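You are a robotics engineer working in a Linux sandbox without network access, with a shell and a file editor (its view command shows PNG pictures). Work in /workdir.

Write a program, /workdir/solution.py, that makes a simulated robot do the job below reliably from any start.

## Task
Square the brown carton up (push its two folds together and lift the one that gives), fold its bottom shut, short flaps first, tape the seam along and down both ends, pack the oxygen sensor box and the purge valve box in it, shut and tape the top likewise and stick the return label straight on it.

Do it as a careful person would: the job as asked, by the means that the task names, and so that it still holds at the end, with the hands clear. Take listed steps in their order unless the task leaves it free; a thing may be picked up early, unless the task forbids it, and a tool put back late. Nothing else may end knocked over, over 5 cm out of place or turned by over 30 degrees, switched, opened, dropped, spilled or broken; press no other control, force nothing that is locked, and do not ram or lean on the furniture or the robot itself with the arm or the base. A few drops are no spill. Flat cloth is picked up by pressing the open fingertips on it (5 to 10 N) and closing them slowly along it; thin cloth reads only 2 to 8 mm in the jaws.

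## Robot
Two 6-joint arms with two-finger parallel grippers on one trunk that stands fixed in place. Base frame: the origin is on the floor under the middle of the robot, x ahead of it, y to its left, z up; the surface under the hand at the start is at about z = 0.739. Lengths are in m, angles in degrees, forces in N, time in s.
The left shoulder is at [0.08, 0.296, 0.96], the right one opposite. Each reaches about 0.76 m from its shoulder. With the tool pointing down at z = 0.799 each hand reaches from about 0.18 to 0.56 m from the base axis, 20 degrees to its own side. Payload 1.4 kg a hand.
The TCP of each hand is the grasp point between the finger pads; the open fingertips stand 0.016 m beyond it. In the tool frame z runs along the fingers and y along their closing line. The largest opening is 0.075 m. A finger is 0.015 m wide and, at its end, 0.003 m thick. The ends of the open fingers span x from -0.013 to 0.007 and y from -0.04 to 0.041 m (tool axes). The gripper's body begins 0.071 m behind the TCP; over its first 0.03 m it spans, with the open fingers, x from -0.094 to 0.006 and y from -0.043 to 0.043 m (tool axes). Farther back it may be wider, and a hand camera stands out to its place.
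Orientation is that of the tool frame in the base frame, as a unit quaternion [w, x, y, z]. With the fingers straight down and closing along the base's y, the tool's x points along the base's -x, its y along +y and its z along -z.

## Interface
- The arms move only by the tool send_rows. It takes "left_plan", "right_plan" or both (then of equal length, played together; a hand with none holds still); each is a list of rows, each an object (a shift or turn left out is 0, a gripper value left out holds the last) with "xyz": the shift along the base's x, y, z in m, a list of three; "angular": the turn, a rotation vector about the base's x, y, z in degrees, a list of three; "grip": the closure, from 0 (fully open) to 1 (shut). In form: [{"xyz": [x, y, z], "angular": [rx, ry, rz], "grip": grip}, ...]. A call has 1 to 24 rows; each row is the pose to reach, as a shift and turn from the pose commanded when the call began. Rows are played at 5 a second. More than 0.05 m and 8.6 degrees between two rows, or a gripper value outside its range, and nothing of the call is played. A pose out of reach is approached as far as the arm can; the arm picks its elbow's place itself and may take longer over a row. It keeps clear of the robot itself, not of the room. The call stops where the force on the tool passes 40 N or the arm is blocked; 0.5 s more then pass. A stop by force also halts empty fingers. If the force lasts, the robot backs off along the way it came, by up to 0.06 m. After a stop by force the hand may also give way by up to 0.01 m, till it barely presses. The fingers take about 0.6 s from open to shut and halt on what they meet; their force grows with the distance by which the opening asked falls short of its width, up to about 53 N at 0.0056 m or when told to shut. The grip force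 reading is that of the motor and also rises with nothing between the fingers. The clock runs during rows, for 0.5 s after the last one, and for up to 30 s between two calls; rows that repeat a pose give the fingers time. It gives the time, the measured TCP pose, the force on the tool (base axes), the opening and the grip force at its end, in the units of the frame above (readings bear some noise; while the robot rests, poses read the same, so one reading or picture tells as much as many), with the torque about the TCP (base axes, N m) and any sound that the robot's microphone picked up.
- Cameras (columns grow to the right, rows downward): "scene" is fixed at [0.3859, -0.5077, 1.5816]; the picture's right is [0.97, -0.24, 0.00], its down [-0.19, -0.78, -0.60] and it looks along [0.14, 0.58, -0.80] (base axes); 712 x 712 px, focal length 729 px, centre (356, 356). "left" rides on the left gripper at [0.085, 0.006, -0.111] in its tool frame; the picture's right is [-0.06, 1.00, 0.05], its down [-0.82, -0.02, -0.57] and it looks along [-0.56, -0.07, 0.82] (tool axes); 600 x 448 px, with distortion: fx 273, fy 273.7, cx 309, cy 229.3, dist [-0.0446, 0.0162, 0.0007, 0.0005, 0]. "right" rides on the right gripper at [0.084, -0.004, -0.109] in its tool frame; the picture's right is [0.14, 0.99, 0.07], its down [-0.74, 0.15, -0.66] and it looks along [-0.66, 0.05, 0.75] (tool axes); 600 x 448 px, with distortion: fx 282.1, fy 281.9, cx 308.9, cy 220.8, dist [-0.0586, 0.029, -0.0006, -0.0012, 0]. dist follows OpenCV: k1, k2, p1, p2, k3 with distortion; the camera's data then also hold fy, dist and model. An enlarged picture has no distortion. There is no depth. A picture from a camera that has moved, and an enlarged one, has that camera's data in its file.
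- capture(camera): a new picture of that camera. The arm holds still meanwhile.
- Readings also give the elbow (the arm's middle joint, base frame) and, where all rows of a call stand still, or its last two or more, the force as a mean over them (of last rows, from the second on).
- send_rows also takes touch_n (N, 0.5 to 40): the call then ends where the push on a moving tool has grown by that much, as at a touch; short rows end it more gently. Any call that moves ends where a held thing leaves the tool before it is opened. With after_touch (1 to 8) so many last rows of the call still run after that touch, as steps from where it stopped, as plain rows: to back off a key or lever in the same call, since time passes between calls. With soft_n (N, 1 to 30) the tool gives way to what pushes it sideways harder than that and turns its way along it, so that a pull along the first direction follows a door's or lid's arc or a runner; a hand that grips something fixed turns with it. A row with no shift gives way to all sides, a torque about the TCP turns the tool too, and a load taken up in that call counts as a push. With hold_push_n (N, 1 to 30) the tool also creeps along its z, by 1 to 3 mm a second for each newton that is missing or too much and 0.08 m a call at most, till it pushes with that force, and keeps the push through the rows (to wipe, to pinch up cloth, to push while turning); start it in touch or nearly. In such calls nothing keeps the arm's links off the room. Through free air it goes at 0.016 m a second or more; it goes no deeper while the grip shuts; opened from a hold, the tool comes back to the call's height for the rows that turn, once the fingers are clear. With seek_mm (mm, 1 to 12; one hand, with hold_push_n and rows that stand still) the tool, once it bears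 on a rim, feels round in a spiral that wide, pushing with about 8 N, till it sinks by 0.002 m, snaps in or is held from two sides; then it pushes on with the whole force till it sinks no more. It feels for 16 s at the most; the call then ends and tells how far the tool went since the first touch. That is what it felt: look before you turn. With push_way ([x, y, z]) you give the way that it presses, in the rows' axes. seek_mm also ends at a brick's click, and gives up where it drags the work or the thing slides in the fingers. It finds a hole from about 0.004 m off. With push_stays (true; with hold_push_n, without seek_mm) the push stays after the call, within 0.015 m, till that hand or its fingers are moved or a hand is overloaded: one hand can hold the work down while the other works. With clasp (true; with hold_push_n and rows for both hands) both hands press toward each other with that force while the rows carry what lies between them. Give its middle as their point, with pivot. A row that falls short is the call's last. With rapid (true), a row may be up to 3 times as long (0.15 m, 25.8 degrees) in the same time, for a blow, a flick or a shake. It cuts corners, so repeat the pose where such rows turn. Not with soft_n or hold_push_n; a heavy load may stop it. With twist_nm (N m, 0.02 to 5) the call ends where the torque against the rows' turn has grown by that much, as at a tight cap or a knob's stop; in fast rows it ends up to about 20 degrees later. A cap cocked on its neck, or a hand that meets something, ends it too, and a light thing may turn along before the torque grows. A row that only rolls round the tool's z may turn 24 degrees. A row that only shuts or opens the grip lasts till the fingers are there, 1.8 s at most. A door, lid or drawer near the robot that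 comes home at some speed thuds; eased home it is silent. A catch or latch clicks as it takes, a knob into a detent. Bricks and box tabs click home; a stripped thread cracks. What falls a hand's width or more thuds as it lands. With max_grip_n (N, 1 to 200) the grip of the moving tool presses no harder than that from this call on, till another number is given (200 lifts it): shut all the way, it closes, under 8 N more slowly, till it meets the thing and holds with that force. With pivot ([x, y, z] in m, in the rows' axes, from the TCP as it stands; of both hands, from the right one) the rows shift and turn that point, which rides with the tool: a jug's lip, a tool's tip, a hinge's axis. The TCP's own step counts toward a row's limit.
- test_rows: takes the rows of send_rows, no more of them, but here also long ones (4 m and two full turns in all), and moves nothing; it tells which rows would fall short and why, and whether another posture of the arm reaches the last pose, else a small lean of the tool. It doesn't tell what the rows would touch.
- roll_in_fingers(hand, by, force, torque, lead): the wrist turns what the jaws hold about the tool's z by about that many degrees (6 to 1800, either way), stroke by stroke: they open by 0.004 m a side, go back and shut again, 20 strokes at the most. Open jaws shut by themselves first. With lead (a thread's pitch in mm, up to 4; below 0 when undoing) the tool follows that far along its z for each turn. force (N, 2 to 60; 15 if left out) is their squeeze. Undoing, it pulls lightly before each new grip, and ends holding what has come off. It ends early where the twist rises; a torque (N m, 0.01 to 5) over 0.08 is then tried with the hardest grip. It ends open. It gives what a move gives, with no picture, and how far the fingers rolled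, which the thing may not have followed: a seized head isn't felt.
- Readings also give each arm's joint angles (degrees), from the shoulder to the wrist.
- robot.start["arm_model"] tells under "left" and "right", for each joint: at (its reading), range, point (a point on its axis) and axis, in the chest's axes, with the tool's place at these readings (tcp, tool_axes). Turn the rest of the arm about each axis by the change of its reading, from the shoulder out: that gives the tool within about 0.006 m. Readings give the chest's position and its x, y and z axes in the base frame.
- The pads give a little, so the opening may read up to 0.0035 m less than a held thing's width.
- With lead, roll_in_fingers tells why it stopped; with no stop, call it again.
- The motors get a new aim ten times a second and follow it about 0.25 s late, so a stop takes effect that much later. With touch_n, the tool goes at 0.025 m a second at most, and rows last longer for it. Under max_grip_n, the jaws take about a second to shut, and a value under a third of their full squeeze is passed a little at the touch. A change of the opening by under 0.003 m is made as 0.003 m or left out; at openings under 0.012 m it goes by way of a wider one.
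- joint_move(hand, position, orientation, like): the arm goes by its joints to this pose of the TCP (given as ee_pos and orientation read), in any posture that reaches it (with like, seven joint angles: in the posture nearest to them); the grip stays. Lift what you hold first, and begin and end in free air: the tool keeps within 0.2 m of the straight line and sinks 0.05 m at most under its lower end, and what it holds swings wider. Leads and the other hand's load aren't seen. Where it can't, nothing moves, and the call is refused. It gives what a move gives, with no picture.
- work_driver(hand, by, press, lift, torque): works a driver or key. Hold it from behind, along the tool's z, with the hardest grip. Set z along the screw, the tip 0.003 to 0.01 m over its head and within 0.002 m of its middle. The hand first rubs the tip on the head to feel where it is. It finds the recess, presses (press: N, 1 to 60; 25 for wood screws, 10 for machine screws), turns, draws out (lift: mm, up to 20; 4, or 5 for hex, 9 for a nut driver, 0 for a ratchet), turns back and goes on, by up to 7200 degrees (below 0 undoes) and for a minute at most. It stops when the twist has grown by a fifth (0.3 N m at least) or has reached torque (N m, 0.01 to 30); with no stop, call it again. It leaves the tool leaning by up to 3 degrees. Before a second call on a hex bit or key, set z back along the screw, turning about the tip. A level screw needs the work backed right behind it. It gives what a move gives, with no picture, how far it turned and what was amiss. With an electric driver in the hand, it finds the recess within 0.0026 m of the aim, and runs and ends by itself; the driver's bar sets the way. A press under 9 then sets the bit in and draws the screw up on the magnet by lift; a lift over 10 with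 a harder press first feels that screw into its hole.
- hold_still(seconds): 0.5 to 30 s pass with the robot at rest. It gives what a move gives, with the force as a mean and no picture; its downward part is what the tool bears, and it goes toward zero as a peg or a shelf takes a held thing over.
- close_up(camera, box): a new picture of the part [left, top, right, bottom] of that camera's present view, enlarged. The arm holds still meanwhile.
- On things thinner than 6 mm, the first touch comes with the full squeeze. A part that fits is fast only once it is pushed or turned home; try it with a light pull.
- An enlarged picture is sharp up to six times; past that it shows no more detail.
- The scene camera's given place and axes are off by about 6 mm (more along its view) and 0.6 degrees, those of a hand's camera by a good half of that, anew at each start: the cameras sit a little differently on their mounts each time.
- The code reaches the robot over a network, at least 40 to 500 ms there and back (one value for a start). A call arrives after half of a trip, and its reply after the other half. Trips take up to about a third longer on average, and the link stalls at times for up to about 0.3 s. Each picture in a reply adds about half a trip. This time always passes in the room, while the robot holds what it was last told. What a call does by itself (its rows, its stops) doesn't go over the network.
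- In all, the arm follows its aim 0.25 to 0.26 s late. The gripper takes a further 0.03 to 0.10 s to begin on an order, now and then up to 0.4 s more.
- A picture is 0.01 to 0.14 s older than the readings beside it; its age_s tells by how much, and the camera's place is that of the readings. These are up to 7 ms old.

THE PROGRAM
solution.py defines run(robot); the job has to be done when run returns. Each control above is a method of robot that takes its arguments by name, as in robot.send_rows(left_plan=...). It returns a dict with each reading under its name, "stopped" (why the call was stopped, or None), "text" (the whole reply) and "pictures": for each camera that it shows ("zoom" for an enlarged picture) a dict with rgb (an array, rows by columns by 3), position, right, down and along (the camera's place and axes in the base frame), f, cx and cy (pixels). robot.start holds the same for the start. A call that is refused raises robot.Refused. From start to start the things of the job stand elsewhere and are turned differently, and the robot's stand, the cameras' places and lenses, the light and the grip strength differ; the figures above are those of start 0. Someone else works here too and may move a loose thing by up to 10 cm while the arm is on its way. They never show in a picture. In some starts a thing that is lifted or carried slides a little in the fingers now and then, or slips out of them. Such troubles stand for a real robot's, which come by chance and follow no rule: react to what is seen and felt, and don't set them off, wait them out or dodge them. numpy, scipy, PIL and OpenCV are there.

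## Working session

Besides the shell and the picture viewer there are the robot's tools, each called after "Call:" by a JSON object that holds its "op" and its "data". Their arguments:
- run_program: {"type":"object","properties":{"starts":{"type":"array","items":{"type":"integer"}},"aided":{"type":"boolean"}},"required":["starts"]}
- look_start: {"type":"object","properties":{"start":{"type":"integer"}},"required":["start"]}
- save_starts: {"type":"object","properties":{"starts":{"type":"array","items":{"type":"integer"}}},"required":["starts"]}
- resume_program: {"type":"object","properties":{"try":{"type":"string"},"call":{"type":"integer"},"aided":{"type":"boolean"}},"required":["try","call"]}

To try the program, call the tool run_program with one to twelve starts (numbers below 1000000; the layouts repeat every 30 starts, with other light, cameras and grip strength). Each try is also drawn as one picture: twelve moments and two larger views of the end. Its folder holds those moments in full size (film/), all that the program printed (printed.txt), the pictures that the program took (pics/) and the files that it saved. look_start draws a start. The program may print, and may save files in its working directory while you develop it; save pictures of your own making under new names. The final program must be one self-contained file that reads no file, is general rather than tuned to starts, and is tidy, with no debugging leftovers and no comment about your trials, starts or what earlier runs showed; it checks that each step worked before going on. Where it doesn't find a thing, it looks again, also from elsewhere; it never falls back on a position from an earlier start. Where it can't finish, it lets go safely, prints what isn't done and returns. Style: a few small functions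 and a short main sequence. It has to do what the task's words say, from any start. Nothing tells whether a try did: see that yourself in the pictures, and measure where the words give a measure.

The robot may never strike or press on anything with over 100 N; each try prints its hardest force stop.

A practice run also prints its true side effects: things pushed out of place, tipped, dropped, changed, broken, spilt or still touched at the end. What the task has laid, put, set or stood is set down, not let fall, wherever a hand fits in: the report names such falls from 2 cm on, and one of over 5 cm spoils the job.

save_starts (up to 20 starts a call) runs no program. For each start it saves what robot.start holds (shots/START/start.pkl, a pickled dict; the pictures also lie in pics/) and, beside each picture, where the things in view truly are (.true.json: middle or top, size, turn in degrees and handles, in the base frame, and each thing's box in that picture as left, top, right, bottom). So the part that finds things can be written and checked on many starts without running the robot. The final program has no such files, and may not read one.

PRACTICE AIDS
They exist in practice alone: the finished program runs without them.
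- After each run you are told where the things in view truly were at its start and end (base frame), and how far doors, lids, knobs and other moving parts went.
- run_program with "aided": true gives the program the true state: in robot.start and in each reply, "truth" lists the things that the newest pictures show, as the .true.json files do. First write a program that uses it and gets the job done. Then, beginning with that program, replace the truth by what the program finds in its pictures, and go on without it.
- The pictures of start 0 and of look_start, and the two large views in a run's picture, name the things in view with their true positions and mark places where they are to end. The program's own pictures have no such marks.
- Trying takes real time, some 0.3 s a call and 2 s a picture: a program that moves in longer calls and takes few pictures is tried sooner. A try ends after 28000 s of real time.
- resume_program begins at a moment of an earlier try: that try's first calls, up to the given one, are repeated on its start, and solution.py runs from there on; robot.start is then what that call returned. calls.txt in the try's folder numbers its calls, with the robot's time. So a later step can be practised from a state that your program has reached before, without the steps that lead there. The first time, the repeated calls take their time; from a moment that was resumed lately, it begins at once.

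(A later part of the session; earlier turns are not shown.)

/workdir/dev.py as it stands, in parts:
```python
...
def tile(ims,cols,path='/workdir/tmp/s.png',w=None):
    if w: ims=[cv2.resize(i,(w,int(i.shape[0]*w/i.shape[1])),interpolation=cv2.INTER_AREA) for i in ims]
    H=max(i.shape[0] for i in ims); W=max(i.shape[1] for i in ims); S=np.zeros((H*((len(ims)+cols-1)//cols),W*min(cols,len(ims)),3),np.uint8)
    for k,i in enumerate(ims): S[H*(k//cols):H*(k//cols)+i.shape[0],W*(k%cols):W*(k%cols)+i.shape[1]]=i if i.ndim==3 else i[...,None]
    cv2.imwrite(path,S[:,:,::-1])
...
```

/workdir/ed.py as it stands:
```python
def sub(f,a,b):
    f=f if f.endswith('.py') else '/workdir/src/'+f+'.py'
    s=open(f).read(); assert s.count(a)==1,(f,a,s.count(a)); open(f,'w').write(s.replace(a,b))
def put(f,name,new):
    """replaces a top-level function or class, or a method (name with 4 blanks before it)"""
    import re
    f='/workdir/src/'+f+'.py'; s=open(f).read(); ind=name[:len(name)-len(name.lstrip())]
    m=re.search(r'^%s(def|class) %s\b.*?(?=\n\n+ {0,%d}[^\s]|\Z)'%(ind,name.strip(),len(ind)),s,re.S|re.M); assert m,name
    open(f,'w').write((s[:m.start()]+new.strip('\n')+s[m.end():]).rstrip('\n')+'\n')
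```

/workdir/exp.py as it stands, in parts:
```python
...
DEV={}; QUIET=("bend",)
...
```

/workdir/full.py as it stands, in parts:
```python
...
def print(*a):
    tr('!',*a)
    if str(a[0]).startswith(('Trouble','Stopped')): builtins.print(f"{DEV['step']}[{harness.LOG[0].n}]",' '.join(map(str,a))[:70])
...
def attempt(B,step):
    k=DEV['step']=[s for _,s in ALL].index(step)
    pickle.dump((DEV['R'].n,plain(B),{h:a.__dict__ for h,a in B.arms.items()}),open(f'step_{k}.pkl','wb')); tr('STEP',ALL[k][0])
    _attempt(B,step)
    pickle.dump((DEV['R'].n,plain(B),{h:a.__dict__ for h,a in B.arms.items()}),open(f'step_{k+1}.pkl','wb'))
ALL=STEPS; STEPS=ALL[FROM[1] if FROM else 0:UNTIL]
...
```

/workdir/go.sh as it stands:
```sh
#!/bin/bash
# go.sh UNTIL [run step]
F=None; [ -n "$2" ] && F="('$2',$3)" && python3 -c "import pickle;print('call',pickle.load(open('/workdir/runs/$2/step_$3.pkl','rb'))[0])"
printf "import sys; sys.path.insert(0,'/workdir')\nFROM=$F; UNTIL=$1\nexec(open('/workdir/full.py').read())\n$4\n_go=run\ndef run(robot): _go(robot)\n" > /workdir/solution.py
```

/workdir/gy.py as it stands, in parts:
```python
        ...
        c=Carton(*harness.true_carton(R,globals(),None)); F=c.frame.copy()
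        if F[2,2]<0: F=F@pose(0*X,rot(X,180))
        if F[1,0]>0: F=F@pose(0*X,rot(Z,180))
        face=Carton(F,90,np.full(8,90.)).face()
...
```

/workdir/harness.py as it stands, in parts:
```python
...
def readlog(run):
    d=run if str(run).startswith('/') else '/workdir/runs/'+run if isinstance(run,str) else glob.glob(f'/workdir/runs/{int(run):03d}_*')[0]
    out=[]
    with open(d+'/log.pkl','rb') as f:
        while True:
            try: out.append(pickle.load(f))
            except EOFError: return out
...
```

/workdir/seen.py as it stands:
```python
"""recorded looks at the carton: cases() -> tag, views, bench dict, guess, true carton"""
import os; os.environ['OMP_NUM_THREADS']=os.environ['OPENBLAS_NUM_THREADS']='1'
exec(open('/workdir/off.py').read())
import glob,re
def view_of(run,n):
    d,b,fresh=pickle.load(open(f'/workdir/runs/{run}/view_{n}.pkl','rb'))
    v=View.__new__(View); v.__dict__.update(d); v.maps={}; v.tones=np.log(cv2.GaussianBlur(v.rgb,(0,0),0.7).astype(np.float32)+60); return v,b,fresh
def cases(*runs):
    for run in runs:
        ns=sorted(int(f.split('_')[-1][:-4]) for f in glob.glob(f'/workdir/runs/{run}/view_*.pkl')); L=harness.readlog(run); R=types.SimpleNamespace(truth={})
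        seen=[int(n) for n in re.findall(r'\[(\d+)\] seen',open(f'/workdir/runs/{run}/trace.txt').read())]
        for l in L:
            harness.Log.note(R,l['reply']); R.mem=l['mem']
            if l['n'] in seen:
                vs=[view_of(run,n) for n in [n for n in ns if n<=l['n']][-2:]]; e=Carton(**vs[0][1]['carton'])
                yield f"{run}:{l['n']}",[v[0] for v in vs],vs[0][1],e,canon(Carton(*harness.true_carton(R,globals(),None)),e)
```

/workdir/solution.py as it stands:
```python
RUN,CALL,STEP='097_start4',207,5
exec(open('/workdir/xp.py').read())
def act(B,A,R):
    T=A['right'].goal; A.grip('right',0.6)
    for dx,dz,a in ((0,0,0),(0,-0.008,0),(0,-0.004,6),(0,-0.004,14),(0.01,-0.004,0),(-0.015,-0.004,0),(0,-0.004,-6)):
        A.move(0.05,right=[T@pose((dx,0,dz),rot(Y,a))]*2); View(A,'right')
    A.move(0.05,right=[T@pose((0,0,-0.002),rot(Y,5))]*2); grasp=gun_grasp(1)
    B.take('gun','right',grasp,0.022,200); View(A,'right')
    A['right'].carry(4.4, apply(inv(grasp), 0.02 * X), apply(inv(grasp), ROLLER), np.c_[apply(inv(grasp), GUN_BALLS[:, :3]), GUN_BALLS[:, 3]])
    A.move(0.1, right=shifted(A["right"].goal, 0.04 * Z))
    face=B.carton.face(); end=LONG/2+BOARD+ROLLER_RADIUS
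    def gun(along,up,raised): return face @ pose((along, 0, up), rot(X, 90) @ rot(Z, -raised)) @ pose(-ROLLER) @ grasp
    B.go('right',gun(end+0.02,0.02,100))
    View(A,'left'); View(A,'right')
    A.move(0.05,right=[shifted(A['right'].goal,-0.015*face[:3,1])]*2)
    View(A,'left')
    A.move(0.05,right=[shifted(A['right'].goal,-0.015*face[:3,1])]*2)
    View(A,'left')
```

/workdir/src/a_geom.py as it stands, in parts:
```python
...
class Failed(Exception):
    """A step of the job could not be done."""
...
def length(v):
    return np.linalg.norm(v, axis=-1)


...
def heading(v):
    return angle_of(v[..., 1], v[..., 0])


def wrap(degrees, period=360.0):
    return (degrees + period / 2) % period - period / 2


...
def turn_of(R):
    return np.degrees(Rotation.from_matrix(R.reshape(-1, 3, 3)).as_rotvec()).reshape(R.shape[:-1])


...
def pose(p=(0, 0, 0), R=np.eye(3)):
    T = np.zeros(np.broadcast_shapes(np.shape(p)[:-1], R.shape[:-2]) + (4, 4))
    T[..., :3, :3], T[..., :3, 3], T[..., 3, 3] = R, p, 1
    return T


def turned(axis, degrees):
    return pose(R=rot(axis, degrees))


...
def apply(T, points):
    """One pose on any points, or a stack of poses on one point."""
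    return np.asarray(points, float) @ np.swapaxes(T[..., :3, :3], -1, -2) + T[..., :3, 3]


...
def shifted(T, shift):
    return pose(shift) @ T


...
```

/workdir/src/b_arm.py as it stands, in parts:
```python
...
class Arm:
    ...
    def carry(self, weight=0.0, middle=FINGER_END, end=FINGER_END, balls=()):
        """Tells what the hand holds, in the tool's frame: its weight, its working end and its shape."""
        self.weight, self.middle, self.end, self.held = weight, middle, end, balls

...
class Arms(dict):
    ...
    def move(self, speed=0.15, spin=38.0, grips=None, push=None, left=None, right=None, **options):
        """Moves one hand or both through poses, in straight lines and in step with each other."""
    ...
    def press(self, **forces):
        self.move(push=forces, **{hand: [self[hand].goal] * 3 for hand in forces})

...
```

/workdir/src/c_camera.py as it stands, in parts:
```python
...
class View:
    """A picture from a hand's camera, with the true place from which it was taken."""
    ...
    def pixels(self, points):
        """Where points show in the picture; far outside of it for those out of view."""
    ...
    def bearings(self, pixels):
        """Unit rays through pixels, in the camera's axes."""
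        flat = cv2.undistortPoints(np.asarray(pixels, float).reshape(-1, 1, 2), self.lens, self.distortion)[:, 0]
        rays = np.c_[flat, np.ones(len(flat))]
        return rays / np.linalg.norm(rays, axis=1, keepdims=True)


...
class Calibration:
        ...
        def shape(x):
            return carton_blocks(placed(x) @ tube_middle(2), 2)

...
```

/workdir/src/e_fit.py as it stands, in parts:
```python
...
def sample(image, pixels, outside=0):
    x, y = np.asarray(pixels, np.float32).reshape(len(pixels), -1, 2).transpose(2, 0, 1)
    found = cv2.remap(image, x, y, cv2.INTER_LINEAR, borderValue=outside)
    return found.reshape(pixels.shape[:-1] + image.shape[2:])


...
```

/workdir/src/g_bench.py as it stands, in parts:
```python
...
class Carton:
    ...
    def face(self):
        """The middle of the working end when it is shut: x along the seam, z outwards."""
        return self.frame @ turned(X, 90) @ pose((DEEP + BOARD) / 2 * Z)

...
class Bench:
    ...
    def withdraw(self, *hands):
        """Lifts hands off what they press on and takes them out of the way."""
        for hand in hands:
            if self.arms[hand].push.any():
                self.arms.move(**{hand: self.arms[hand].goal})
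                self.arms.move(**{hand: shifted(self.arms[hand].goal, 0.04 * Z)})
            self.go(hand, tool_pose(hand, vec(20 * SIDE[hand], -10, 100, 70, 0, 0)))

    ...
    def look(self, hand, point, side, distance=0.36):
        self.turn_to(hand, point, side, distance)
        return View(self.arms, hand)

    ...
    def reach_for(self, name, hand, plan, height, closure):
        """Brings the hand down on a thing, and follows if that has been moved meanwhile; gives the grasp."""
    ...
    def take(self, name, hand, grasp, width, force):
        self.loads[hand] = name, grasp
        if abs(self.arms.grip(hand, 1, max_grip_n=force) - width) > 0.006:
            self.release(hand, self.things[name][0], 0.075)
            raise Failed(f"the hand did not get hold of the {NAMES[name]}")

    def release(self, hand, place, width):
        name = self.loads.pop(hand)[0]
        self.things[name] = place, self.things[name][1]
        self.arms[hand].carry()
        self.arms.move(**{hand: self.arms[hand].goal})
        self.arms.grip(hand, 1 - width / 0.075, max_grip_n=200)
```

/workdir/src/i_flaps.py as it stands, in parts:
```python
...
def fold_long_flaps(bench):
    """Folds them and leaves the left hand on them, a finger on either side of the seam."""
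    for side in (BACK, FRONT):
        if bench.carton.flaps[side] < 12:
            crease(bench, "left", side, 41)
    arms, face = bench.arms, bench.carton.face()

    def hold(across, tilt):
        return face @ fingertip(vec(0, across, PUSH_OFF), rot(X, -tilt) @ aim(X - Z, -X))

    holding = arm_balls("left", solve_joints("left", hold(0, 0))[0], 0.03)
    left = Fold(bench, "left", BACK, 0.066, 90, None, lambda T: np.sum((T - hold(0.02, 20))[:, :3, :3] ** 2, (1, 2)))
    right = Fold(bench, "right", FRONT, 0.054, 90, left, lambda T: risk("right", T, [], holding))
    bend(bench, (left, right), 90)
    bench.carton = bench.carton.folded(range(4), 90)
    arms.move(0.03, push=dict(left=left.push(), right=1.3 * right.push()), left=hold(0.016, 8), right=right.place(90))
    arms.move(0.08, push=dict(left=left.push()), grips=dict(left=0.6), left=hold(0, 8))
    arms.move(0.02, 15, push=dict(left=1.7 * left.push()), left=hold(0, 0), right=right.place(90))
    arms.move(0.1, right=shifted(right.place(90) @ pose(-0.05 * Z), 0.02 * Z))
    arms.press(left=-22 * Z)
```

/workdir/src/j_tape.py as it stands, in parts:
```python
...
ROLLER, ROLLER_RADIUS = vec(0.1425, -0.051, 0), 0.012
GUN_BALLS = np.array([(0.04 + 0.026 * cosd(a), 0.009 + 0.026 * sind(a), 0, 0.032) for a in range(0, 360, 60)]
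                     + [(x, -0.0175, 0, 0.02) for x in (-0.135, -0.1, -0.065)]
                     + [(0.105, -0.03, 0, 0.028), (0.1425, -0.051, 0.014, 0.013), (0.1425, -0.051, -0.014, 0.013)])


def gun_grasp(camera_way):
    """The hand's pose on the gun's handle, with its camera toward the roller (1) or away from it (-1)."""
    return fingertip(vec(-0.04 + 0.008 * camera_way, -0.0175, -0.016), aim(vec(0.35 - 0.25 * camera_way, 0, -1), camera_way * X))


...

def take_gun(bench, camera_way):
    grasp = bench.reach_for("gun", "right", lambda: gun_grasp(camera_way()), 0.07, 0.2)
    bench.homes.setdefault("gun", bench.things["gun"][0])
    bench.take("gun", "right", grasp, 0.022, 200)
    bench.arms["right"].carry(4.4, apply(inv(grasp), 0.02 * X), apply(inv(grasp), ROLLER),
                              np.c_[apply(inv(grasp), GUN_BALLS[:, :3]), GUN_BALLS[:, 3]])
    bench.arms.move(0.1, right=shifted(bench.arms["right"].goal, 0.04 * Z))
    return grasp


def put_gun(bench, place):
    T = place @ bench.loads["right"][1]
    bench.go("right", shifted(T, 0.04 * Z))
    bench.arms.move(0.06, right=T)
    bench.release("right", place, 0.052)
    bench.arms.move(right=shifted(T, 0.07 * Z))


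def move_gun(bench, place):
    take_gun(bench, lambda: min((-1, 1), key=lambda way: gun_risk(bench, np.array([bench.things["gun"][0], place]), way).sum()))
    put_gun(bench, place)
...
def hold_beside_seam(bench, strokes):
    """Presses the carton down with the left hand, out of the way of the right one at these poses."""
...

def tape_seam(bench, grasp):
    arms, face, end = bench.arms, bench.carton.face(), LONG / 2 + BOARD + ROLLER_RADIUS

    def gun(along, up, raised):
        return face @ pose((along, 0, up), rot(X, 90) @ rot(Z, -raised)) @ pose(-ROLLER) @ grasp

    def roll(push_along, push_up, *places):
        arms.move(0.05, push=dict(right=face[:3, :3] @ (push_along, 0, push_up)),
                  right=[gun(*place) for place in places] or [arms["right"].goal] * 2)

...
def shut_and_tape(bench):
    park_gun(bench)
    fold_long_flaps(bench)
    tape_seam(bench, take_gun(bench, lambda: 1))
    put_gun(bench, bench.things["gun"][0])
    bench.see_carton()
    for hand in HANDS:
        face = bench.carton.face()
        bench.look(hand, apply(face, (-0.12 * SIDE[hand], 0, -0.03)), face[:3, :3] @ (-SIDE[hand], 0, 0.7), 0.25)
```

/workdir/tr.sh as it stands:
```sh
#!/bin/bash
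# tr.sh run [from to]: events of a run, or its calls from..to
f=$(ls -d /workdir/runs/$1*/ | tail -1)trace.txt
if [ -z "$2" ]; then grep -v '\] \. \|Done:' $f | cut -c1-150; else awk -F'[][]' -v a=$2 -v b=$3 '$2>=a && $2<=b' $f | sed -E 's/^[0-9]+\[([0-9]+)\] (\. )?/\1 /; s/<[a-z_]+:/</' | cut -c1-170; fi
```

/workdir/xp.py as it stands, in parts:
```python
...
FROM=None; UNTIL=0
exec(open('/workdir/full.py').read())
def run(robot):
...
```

```bash
cd /workdir && python3 - <<'E'
import re
s=open('gy.py').read()
s=s.replace("""        if F[2,2]<0: F=F@pose(0*X,rot(X,180))
        if F[1,0]>0: F=F@pose(0*X,rot(Z,180))""","""        if F[2,1]>0: F=F@pose(0*X,rot(X,180))
        if F[1,0]>0: F=F@pose(0*X,rot(Y,180))""")
open('gy.py','w').write(s)
E
python3 gy.py 098_start4 211 211; python3 gy.py 099_start4 228 233; cat > tmp/a.py <<'E'
exec(open('/workdir/seen.py').read())
for run,n,up in (('098_start4',212,0.03),('099_start4',229,0.02),('099_start4',232,0.02),('099_start4',234,0.02)):
    v,b,f=view_of(run,n); face=Carton(**b['carton']).face(); end=LONG/2+BOARD+ROLLER_RADIUS
    across=np.arange(-0.05,0.0501,0.0005)
    def line(img,xs,zs): return sample(img,v.pixels(apply(face,vec(np.array(xs)[:,None],across,np.array(zs)[:,None])))).mean(0)
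    out=[]
    for x in (-0.09,-0.06,-0.03,0,0.02,0.06,0.1):
        r=line(v.tones[...,0],x+vec(-0.005,0,0.005),[0]); dip=np.minimum(r[:-16],r[16:])-r[8:-8]; out.append(f'{1000*across[dip.argmax()+8]:.1f}({dip.max():.2f})')
    r,g,bl=(np.log(cv2.GaussianBlur(v.rgb,(0,0),0.8).astype(np.float32)+6)-v.cast).transpose(2,0,1)
    o=line(((r-bl>0.85)&(2*g-r-bl>0)).astype(np.float32),[end+0.008],up+0.004+vec(-0.003,0,0.003))
    print(run,n,out,'roller',1000*across[o>0.5][[0,-1]])
E
python3 tmp/a.py
```

```text
211 goal  156    0   30 | read  157    4   33 | true  157    7   35 axis   -1    1 raise 99 | F    4    3    2 fit 1 
228 goal  155    0   20 | read  154    2   25 | true  154   16   25 axis    3   -5 raise 99 | F    2    2    2 fit 0 
231 goal  155  -15   20 | read  158  -13   25 | true  159    4   26 axis   -1   -5 raise 99 | F    1    2    1 fit 0 
233 goal  155  -30   20 | read  157  -28   24 | true  157  -11   25 axis   -2   -5 raise 99 | F    1    1   -1 fit 0 
098_start4 212 ['2.5(1.06)', '2.5(0.78)', '2.5(0.47)', '18.5(0.63)', '21.0(0.31)', '2.0(0.23)', '-1.0(0.03)'] roller [-18.  50.]
099_start4 229 ['2.5(1.02)', '2.5(0.78)', '2.5(0.47)', '18.5(0.58)', '21.5(0.30)', '2.0(0.18)', '16.0(0.03)'] roller [-5.5 50. ]
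099_start4 232 ['2.5(0.94)', '2.5(0.72)', '2.5(0.45)', '18.5(0.58)', '21.5(0.26)', '2.0(0.18)', '4.5(0.04)'] roller [-20.  50.]
099_start4 234 ['2.5(0.99)', '2.5(0.78)', '2.5(0.43)', '18.5(0.58)', '21.0(0.26)', '2.0(0.21)', '30.5(0.04)'] roller [-36.5  50. ]
```

```bash
cd /workdir && cat ed.py && python3 - <<'E'
from ed import *
sub('j_tape','''def gun_grasp(camera_way):''','''HUB, HUB_RADII = vec(0.0377, 0.0074, 0.0215), vec(0.0366, 0.0534)


def gun_grasp(camera_way):''')
s=open('src/j_tape.py').read().replace("0.013)])\n\n\nHUB","0.013)])\nHUB"); open('src/j_tape.py','w').write(s)
put('j_tape','take_gun','''def true_grasp(view, grasp):
    """How the hand holds the gun, going by the dark ring round its hub and by the rim of its tape roll."""
    spokes = HUB + (rot(Z, np.arange(0, 360, 5)) @ X)[:, None] * np.arange(0.01, 0.085, 0.00025)[:, None]
    x, rows = np.zeros(4), np.arange(len(spokes))

    def gun(x):
        return view.tool @ pose(x[:3], rot(Y, x[3])) @ inv(grasp)

    def misses(x):
        eye = pose(-HUB) @ inv(gun(x)) @ view.frame
        rays = view.bearings(marks) @ eye[:3, :3].T
        return 3000 * (length(eye[:3, 3] - rays * eye[2, 3] / rays[:, 2:]).reshape(-1, 2) - HUB_RADII).ravel()

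    for _ in range(4):
        pixels = view.pixels(apply(gun(x), spokes))
        tones = sample(view.tones, pixels, np.nan)
        darkness = np.nan_to_num(np.minimum(tones[:, :-16], tones[:, 16:]) - tones[:, 8:-8])[..., 0]
        ring, change = darkness.argmax(1), np.nan_to_num(length(tones[:, 11:-5] - tones[:, 5:-11]))
        rim = (change * (abs(np.arange(change.shape[1]) - ring[:, None] - 65) < 20)).argmax(1)
        marks = np.stack([pixels[rows, ring + 8], pixels[rows, rim + 8]], 1)[darkness.max(1) > 0.4 * darkness.max()]
        x = fit(misses, np.zeros(4), (0.01, 0.003, 0.01, 10), (10, 3, 1), x)
    if np.sum(abs(misses(x)) < 2) < 25:
        raise Failed("the tape gun has turned in the hand")
    return inv(gun(x)) @ view.tool


def hold_gun(bench, grasp):
    bench.loads["right"] = "gun", grasp
    bench.arms["right"].carry(4.4, apply(inv(grasp), 0.02 * X), apply(inv(grasp), ROLLER),
                              np.c_[apply(inv(grasp), GUN_BALLS[:, :3]), GUN_BALLS[:, 3]])


def take_gun(bench, camera_way):
    grasp = bench.reach_for("gun", "right", lambda: gun_grasp(camera_way()), 0.07, 0.2)
    bench.homes.setdefault("gun", bench.things["gun"][0])
    bench.take("gun", "right", grasp, 0.022, 200)
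    hold_gun(bench, grasp)
    bench.arms.move(0.1, right=shifted(bench.arms["right"].goal, 0.04 * Z))
''')
E
cat > tmp/a.py <<'E'
exec(open('/workdir/seen.py').read())
run='099_start4'; ns=sorted(int(f.split('_')[-1][:-4]) for f in glob.glob(f'/workdir/runs/{run}/view_*.pkl'))
vs=[view_of(run,n) for n in ns]; W=harness.readlog(run)[-1]['mem']['W']
t=vs[0][2]['red tape gun']; G=W@pose(t['centre'],rot(Z,t['yaw'])); G0=vs[0][1]['things']['gun'][0]
if abs(wrap(heading(G[:3,0])-heading(G0[:3,0])))>90: G=G@turned(Z,180)
grasp=gun_grasp(1)
for tag,(v,b,f) in [(n,vs[k]) for k,n in enumerate(ns) if vs[k][0].hand=='right']+[(n,view_of('098_start4',n)) for n in (213,217)]:
    tr=inv(v.tool)@G@grasp; m=inv(true_grasp(v,grasp))@grasp
    print(tag,*[f"{(1000*t[:3,3]).round(1)} {turn_of(t[:3,:3]).round(1)}" for t in (m,tr)])
E
python3 tmp/a.py
```

```text
def sub(f,a,b):
    f=f if f.endswith('.py') else '/workdir/src/'+f+'.py'
    s=open(f).read(); assert s.count(a)==1,(f,a,s.count(a)); open(f,'w').write(s.replace(a,b))
def put(f,name,new):
    """replaces a top-level function or class, or a method (name with 4 blanks before it)"""
    import re
    f='/workdir/src/'+f+'.py'; s=open(f).read(); ind=name[:len(name)-len(name.lstrip())]
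    m=re.search(r'^%s(def|class) %s\b.*?(?=\n\n+ {0,%d}[^\s]|\Z)'%(ind,name.strip(),len(ind)),s,re.S|re.M); assert m,name
    open(f,'w').write((s[:m.start()]+new.strip('\n')+s[m.end():]).rstrip('\n')+'\n')
210 [-1.5 -1.5 -1.8] [ 0.  -0.2 -0. ] [-0.9 -0.4 -1.5] [ 0.1  0.1 -0.9]
212 [-0.6  0.2  0.8] [ 0.  -0.1 -0. ] [-0.1  1.2  0.8] [-0.3  0.3 -0.8]
214 [-2.7 -2.   3.3] [ 0.  -6.2 -0. ] [-2.2 -0.8  3.6] [ 0.4 -6.2 -0.7]
216 [-2.6 -1.1  3.1] [  0.  -13.1  -0. ] [-2.1  0.1  2.4] [  0.1 -13.8  -0.9]
218 [-12.1  -3.1   5.1] [ 0.  -0.7 -0. ] [-12.2  -2.6   6.6] [ 0.8 -0.1 -0.6]
220 [15.8 -1.9  1.2] [ 0.  0. -0.] [15.9 -0.5  1.4] [-0.1  0.3 -0.8]
222 [-1.6 -1.5  4.5] [ 0.   5.6 -0. ] [-1.4 -1.8  5.2] [ 0.5  5.8 -0.5]
225 [ 1.  -1.4 -2.7] [ 0.  -4.9  0. ] [ 0.8 -0.2 -3.1] [-0.2 -4.9 -0.8]
230 [ 1.8 -2.  -3.9] [ 0.  -5.7 -0. ] [ 337.2 -295.9 -304.9] [-111.2   23.8 -137.6]
213 [-0.8 -1.6 -2.6] [ 0.  -0.5 -0. ] [ 347.7 -295.7 -304.3] [-111.3   23.1 -137.7]
217 [-1.3 -1.3 -1.6] [-0.  -0.2 -0. ] [ 268.6 -281.3 -313.7] [-111.1   23.7 -137.4]
```

```bash
cd /workdir && python3 - <<'E'
from ed import *
put('j_tape','put_gun','''def put_gun(bench, place):
    grasp = bench.loads["right"][1]
    bench.go("right", shifted(place @ grasp, 0.05 * Z))
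    if grasp[0, 0] > 0:
        with suppress(Failed):
            grasp = true_grasp(View(bench.arms, "right"), grasp)
    bench.arms.move(0.06, right=[shifted(place @ grasp, 0.03 * Z), place @ grasp])
    bench.release("right", place, 0.052)
    bench.arms.move(right=shifted(place @ grasp, 0.07 * Z))
''')
put('j_tape','tape_seam','''def tape_seam(bench):
    """Rolls the tape up the right end, along the seam and down the left end, and cuts it there."""
    arms, face, end, stray = bench.arms, bench.carton.face(), LONG / 2 + BOARD + ROLLER_RADIUS, np.zeros(3)

    def gun(along, up, raised):
        return face @ pose((along, 0, up) - stray, rot(X, 90) @ rot(Z, -raised)) @ pose(-ROLLER) @ bench.loads["right"][1]

    def roll(push_along, push_up, *places):
        arms.move(0.05, push=dict(right=face[:3, :3] @ (push_along, 0, push_up)),
                  right=[gun(*place) for place in places] or [arms["right"].goal] * 2)
        stray[1] = 0.6 * stray[1] + 0.6 * (apply(inv(face), arms["right"].tip())[1] + 0.003)
        return "rip" in arms.reply.get("heard", "")

    bench.go("right", gun(end + 0.025, -0.05, 100))
    hold_gun(bench, true_grasp(View(arms, "right"), bench.loads["right"][1]))
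    roll(0, 0, (end + 0.015, -0.05, 100))
    roll(0, 0, (end, -0.05, 100))
    begun = roll(-7, 0) or roll(-9, 0)
    if not (roll(-7.5, 0.6, (end, -0.008, 100)) or begun):
        raise Failed("the tape does not take")
    roll(-1, 0.3)
    roll(-0.3, 0, (end - 0.002, 0.004, 95), (end - 0.012, 0.014, 90), (end - 0.024, 0.014, 85))
    roll(0, -8)
    roll(-0.5, -8, (0.06, ROLLER_RADIUS, 80))
    rest = ((0, ROLLER_RADIUS, 80), (-0.06, ROLLER_RADIUS, 78), (0.024 - end, ROLLER_RADIUS, 75),
            (-end, -0.012, 35), (-end, -0.05, 35), (-end, -0.05, 58))
    hold_beside_seam(bench, [gun(*place) for place in rest])
    for place in rest[:3]:
        roll(-0.5, -8, place)
    roll(0, -0.5)
    roll(0, 0, (0.01 - end, ROLLER_RADIUS, 55), (-0.002 - end, 0.002, 40), rest[3])
    roll(7, 0)
    roll(7, -0.5, rest[4])
    roll(3.5, 0, rest[5])
    roll(0, 0, (-end - 0.025, -0.05, 50))
    bench.withdraw("left")
    roll(0, 0, (-end - 0.03, 0.04, 50))
''')
sub('j_tape','''    tape_seam(bench, take_gun(bench, lambda: 1))''','''    take_gun(bench, lambda: 1)
    tape_seam(bench)''')
sub('i_flaps','''    arms.press(left=-22 * Z)''','''    arms.press(left=-22 * Z)
    bench.look("right", apply(face, 0.06 * X), face[:3, :3] @ (1, -0.2, 0.8), 0.3)''')
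E
./go.sh 13 097_start4 5
```

```text
call 158
```

Call:
{"op": "resume_program", "data": {"try": "097_start4", "call": 158, "aided": true}}

```text
start 4: the program ran to its end; ended at 1279 s after 410 calls; force stops 0; side effects: none; picture: runs/100_start4/film.png
truly, at the start (base frame, m): brown carton middle [0.398, -0.053, 0.734], turned -48.0 degrees; oxygen sensor box middle [0.331, 0.153, 0.75], turned -99.0 degrees; brown carton inside top [0.364, -0.083, 0.821], turned -48.0 degrees; purge valve box middle [0.447, 0.256, 0.753], turned 146.0 degrees; return label middle [0.569, 0.211, 0.807], turned -92.0 degrees; brown carton left bottom flap middle [0.307, -0.087, 0.741], turned to 0.0 degrees (shut 90.0, open 0.0); brown carton front bottom flap middle [0.327, -0.116, 0.734], turned to 0.0 degrees (shut 90.0, open 0.0); brown carton left wall middle [0.374, -0.027, 0.741], turned to 2.0 degrees (shut 90.0, open 0.0); brown carton left top flap middle [0.442, 0.033, 0.741], turned to 0.0 degrees (shut 90.0, open 0.0); brown carton front top flap middle [0.468, 0.009, 0.734], turned to 0.0 degrees (shut 90.0, open 0.0); brown carton back bottom flap middle [0.44, -0.243, 0.744], turned to 0.0 degrees (shut 90.0, open 0.0); label feeder middle [0.595, 0.21, 0.77], turned -92.0 degrees; brown carton back wall middle [0.51, -0.181, 0.744], turned to 178.0 degrees (shut 90.0, open 0.0); brown carton right bottom flap middle [0.466, -0.267, 0.737], turned to -0.0 degrees (shut 90.0, open 0.0); brown carton right wall middle [0.534, -0.207, 0.737], turned to 2.0 degrees (shut 90.0, open 0.0); brown carton back top flap middle [0.581, -0.118, 0.744], turned to 0.0 degrees (shut 90.0, open 0.0)
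truly, at the end (base frame, m): brown carton middle [0.512, 0.05, 0.784], turned -61.0 degrees; return label middle [0.475, 0.028, 0.837], turned -150.0 degrees; brown carton left wall middle [0.377, 0.113, 0.785], turned to 89.1 degrees (shut 90.0, open 0.0); brown carton left top flap middle [0.399, 0.076, 0.828], turned to 94.6 degrees (shut 90.0, open 0.0); red tape gun middle [0.547, -0.454, 0.761], turned 13.0 degrees; brown carton right top flap middle [0.475, -0.062, 0.829], turned to 92.9 degrees (shut 90.0, open 0.0); label feeder middle [0.595, 0.209, 0.77], turned -92.0 degrees; brown carton right wall middle [0.496, -0.1, 0.785], turned to 89.1 degrees (shut 90.0, open 0.0); brown carton back top flap middle [0.399, -0.015, 0.835], turned to 90.3 degrees (shut 90.0, open 0.0); brown carton front top flap middle [0.474, 0.029, 0.835], turned to 90.5 degrees (shut 90.0, open 0.0); brown carton back wall middle [0.362, -0.036, 0.785], turned to 90.9 degrees (shut 90.0, open 0.0)
truly, parts that move: brown carton left bottom flap turns from 90 (shut) to 0 (open) degrees: 0 at the start, 0 to 156.9 on the way, 89.7 at the end; brown carton front bottom flap turns from 90 (shut) to 0 (open) degrees: 0 at the start, 0 to 90.5 on the way, 90 at the end; brown carton left wall turns from 90 (shut) to 0 (open) degrees: 2 at the start, 2 to 90.6 on the way, 89.1 at the end; brown carton left top flap turns from 90 (shut) to 0 (open) degrees: 0 at the start, -0.2 to 157.8 on the way, 94.6 at the end; brown carton front top flap turns from 90 (shut) to 0 (open) degrees: 0 at the start, -1.3 to 90.5 on the way, 90.5 at the end; brown carton back bottom flap turns from 90 (shut) to 0 (open) degrees: 0 at the start, 0 to 90.5 on the way, 90 at the end; brown carton back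 wall turns from 90 (shut) to 0 (open) degrees: 178 at the start, 89.4 to 178 on the way, 90.9 at the end; brown carton right bottom flap turns from 90 (shut) to 0 (open) degrees: -0 at the start, -0 to 155.5 on the way, 89.7 at the end
calls 568 1241 s real
```

```bash
cd /workdir && ./tr.sh 100; grep -n "roll:" runs/100_start4/trace.txt | sed -E 's/^[0-9]+:([0-9]+)\[([0-9]+)\].*/\2/' | tr '\n' ' '
```

```text
5[158] STEP shutting and taping the bottom
5[158] cost plan_crease [-0.84  0.48  0.04] 0.93
5[172] seen 0.78 off -1 1 0, 0 0 0 op 89 fl 0 93 20 94 / 89 fl 0 92 20 96
5[172] cost plan_crease [ 0.72 -0.36 -0.02] 1.13
5[186] seen 0.82 off 0 -1 0, 0 0 0 op 89 fl 21 93 20 94 / 89 fl 20 92 20 96
5[212] found gun 0.82 gun off -1 2 3, 1 tilt 0
5[256] seen 0.84 off 0 0 0, 0 0 0 op 89 fl 90 95 90 94 / 90 fl 90 92 90 90
6[262] STEP turning the carton over
6[276] seen 0.93 off -1 0 0, 0 0 0 op 91 fl 1 0 0 0 / 91 fl 0 0 0 0
6[291] seen 0.84 off -1 0 0, 0 0 0 op 91 fl 1 1 0 1 / 91 fl 0 0 0 0
7[291] STEP packing the purge valve box
7[291] cost plan_box_grasp [-1.   10.93  2.07  0.32  0.4 ] 1.23
7[293] found green 0.89 green off 1 -1 -3, -0 tilt 0
7[304] found green 0.89 green off 0 -1 2, -1 tilt 0
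7[304] cost plan_box_grasp [-1.   11.07 -1.18  0.22  0.27] 1.51
7[306] found green 0.74 green off 1 -2 0, -0 tilt 0
7[317] found green 0.89 green off 1 -1 2, -0 tilt 0
8[317] STEP packing the oxygen sensor box
8[320] found blue 0.91 blue off 0 -1 -1, -0 tilt 0
8[331] found blue 0.91 blue off 0 -1 1, -0 tilt 0
4[331] STEP folding the bottom's short flaps
4[331] cost plan_crease [-0.17  0.44  0.04] 0.61
4[346] seen 0.76 off 0 0 0, 0 0 0 op 91 fl 1 1 0 30 / 91 fl 0 0 0 32
4[346] cost plan_crease [ 0.2  -0.38 -0.05] 0.80
4[362] seen 0.76 off -1 0 0, 0 0 0 op 91 fl 1 30 0 30 / 91 fl 0 32 0 32
4[392] seen 0.73 off -1 0 0, 0 0 0 op 91 fl 1 94 0 95 / 91 fl 0 92 0 92
5[392] STEP shutting and taping the bottom
5[406] seen 0.68 off -1 0 0, 0 0 0 op 91 fl 1 94 20 95 / 91 fl 0 92 20 92
5[406] cost plan_crease [ 0.32 -0.39 -0.01] 0.67
5[420] seen 0.78 off -1 0 0, 0 0 0 op 91 fl 20 94 20 94 / 91 fl 20 92 20 92
5[449] found gun 0.88 gun off 0 2 5, -0 tilt 0
5[503] seen 0.88 off 0 0 0, 0 0 0 op 91 fl 90 93 90 95 / 91 fl 90 90 90 124
11[508] STEP sticking the label on
11[511] found label 0.85 label off 0 -1 -4, 0 tilt 0
11[554] found label 0.89 label off -1 -1 -1, 0 tilt 0
12[554] STEP putting the tape gun back
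12[556] found gun 0.87 gun off 11 1 0, -0 tilt 0
12[566] found gun 0.91 gun off 3 0 2, -0 tilt 0
219 220 221 222 223 224 225 226 232 233 234 235 236 237 238 239 240 244 456 457 458 459 460 461 462 463 469 470 471 472 473 474 475 476 477 481 
```

View /workdir/runs/100_start4/film.png

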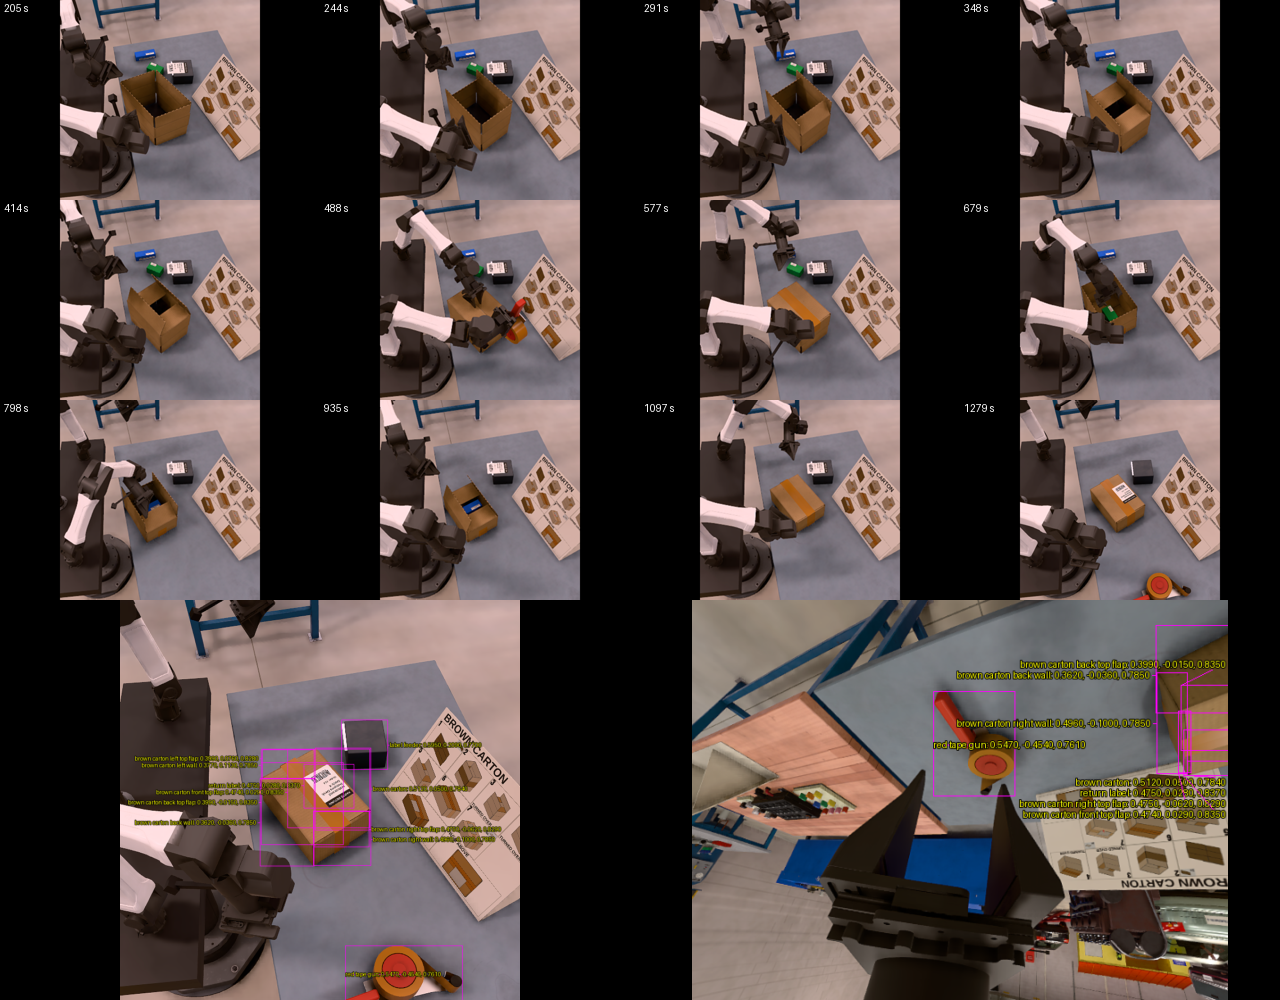

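```bash
cd /workdir && python3 - <<'E'
from ed import *
sub('/workdir/full.py',"k=DEV['step']=[s for _,s in ALL].index(step)","k=DEV['step']=DEV.get('next',FROM[1] if FROM else 0); DEV['next']=k+1")
import os,shutil
d='runs/100_start4/'; shutil.move(d+'step_5.pkl',d+'step_10.pkl'); os.remove(d+'step_4.pkl'); os.remove(d+'step_6.pkl')
E
python3 gy.py 100_start4 219 240 | grep -v "^22[789]\|^23[01]"; python3 gy.py 100_start4 456 477| grep -v "^46[45678]"; ls runs/100_start4 | grep -E "view_(2[0-6]|4[4-9]|50)" | tr '\n' ' '
cat > tmp/a.py <<'E'
exec(open('/workdir/seen.py').read())
run='100_start4'; ns=sorted(int(f.split('_')[-1][:-4]) for f in glob.glob(f'/workdir/runs/{run}/view_*.pkl'))
sel=[n for n in ns if 200<n<211 or 256<n<263 or 435<n<448 or 503<n<509]; print(sel)
dev.tile([view_of(run,n)[0].rgb for n in sel],3,'/workdir/tmp/v.png')
E
python3 tmp/a.py
```

```text
219 goal  150    0  -50 | read  151    0  -50 | true  150    3  -49 axis    0    1 raise 99 | F    3    3    0 fit 0 
220 goal  135   -2  -50 | read  137    0  -45 | true  135    3  -44 axis   -1    1 raise 99 | F    3    3    0 fit 0 
221 goal  135   -2  -50 | read  137   -1  -46 | true  136    3  -46 axis   -2    1 raise 99 | F    7   -2    1 fit 0 rip
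222 goal  135   -3   -8 | read  137   -2   -9 | true  136    3   -8 axis   -4    2 raise 99 | F    7    0   -2 fit 0 rip
223 goal  135   -3   -8 | read  136   -2   -6 | true  134    0   -6 axis    0    1 raise 99 | F    0   -1   -1 fit 0 
224 goal  111   -2   14 | read  107   -1   18 | true  107    2   17 axis    1    1 raise 84 | F    1    3   -1 fit 0 
225 goal  111   -2   14 | read  107   -7   11 | true  105   -5   11 axis    2    2 raise 85 | F   -1   -1    7 fit 2 rip
226 goal   59    1   12 | read   61    0   11 | true   60    5   10 axis   -2    1 raise 79 | F    2    1    8 fit 3 rip
232 goal    0   -1   12 | read    4   -1   11 | true    2    3   10 axis   -1    1 raise 79 | F    2    1    8 fit 3 rip
233 goal  -60   -1   12 | read  -56   -3   11 | true  -57    0   10 axis    0    2 raise 77 | F    0   -1    8 fit 1 rip
234 goal -112    0   12 | read -107   -1   13 | true -110    2   10 axis    0    1 raise 75 | F    1   -1    6 fit 1 rip, rip
235 goal -112    0   12 | read -115   -1   13 | true -115    3   12 axis   -1    1 raise 74 | F    1   -4   -2 fit 1 
236 goal -136   -1  -12 | read -139    0  -10 | true -137    5  -10 axis   -1    0 raise 35 | F   -1    1    2 fit 1 
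237 goal -136   -1  -12 | read -133    0   -9 | true -134    3  -10 axis   -1    0 raise 34 | F   -8    2    2 fit 0 rip
238 goal -136   -2  -50 | read -134   -2  -47 | true -135    0  -48 axis   -1    0 raise 34 | F   -6    0    4 fit 0 rip
239 goal -136   -1  -50 | read -139    1  -49 | true -139    3  -49 axis   -1    1 raise 58 | F   -6    2    0 fit 1 snap
240 goal -161   -2  -50 | read -163    0  -49 | true -164    3  -50 axis   -1    1 raise 50 | F    1   -2    2 fit 2 
456 goal  152    1  -50 | read  151    1  -50 | true  150    4  -49 axis    0    1 raise 99 | F    0   -1   -3 fit 0 
457 goal  137    0  -50 | read  138    3  -47 | true  137    6  -46 axis    0    1 raise 99 | F    2    2   -1 fit 1 
458 goal  137    0  -50 | read  137    1  -46 | true  136    3  -45 axis    2    0 raise 99 | F    7    2    2 fit 0 rip
459 goal  137   -2   -8 | read  136   -3   -8 | true  136   -1   -8 axis    3    1 raise 99 | F    6    0   -1 fit 0 rip
460 goal  137   -2   -8 | read  136   -3   -6 | true  135    1   -6 axis    0    1 raise 99 | F   -1   -2   -1 fit 0 
461 goal  113    1   14 | read  110    2   14 | true  110    6   14 axis   -1    1 raise 85 | F    1    3    1 fit 0 
462 goal  113    1   14 | read  110   -2   11 | true  108    1   11 axis   -1    2 raise 85 | F    0    0    7 fit 0 rip
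463 goal   61    0   12 | read   66   -1   12 | true   64    2   11 axis   -1    1 raise 79 | F    2   -2    8 fit 3 rip
469 goal    1    0   12 | read    7    0   12 | true    4    3   11 axis   -1    1 raise 79 | F    2   -2    7 fit 0 rip
470 goal  -58   -1   12 | read  -55   -1   13 | true  -54    1   11 axis   -2    1 raise 77 | F    2   -2    7 fit 1 rip
471 goal -110   -1   12 | read -101    0   13 | true -100    2   10 axis   -1    1 raise 73 | F    5   -2    8 fit 0 rip, rip
472 goal -110   -1   12 | read -104   -2   12 | true -103    1   10 axis    0    1 raise 74 | F    0    0    0 fit 1 
473 goal -134    0  -12 | read -137    1  -12 | true -134    5  -11 axis    0    1 raise 34 | F    1   -2    1 fit 0 
474 goal -134    0  -12 | read -134    3  -12 | true -136    3  -13 axis    0    1 raise 35 | F   -7    1    1 fit 1 rip
475 goal -134   -4  -50 | read -134    0  -48 | true -134    0  -48 axis    0    1 raise 34 | F   -7    0    2 fit 0 rip
476 goal -134   -3  -50 | read -140   -2  -52 | true -139    0  -54 axis    1    1 raise 58 | F   -6    1   -1 fit 1 snap, rip, snap
477 goal -159   -1  -50 | read -161   -1  -50 | true -160    2  -50 axis    0    1 raise 50 | F    3   -2    2 fit 2 
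view_209.pkl view_212.pkl view_218.pkl view_247.pkl view_255.pkl view_256.pkl view_259.pkl view_262.pkl view_446.pkl view_449.pkl view_455.pkl view_484.pkl view_492.pkl view_493.pkl view_497.pkl view_498.pkl view_502.pkl view_503.pkl view_505.pkl view_508.pkl [209, 259, 262, 446, 505, 508]
```

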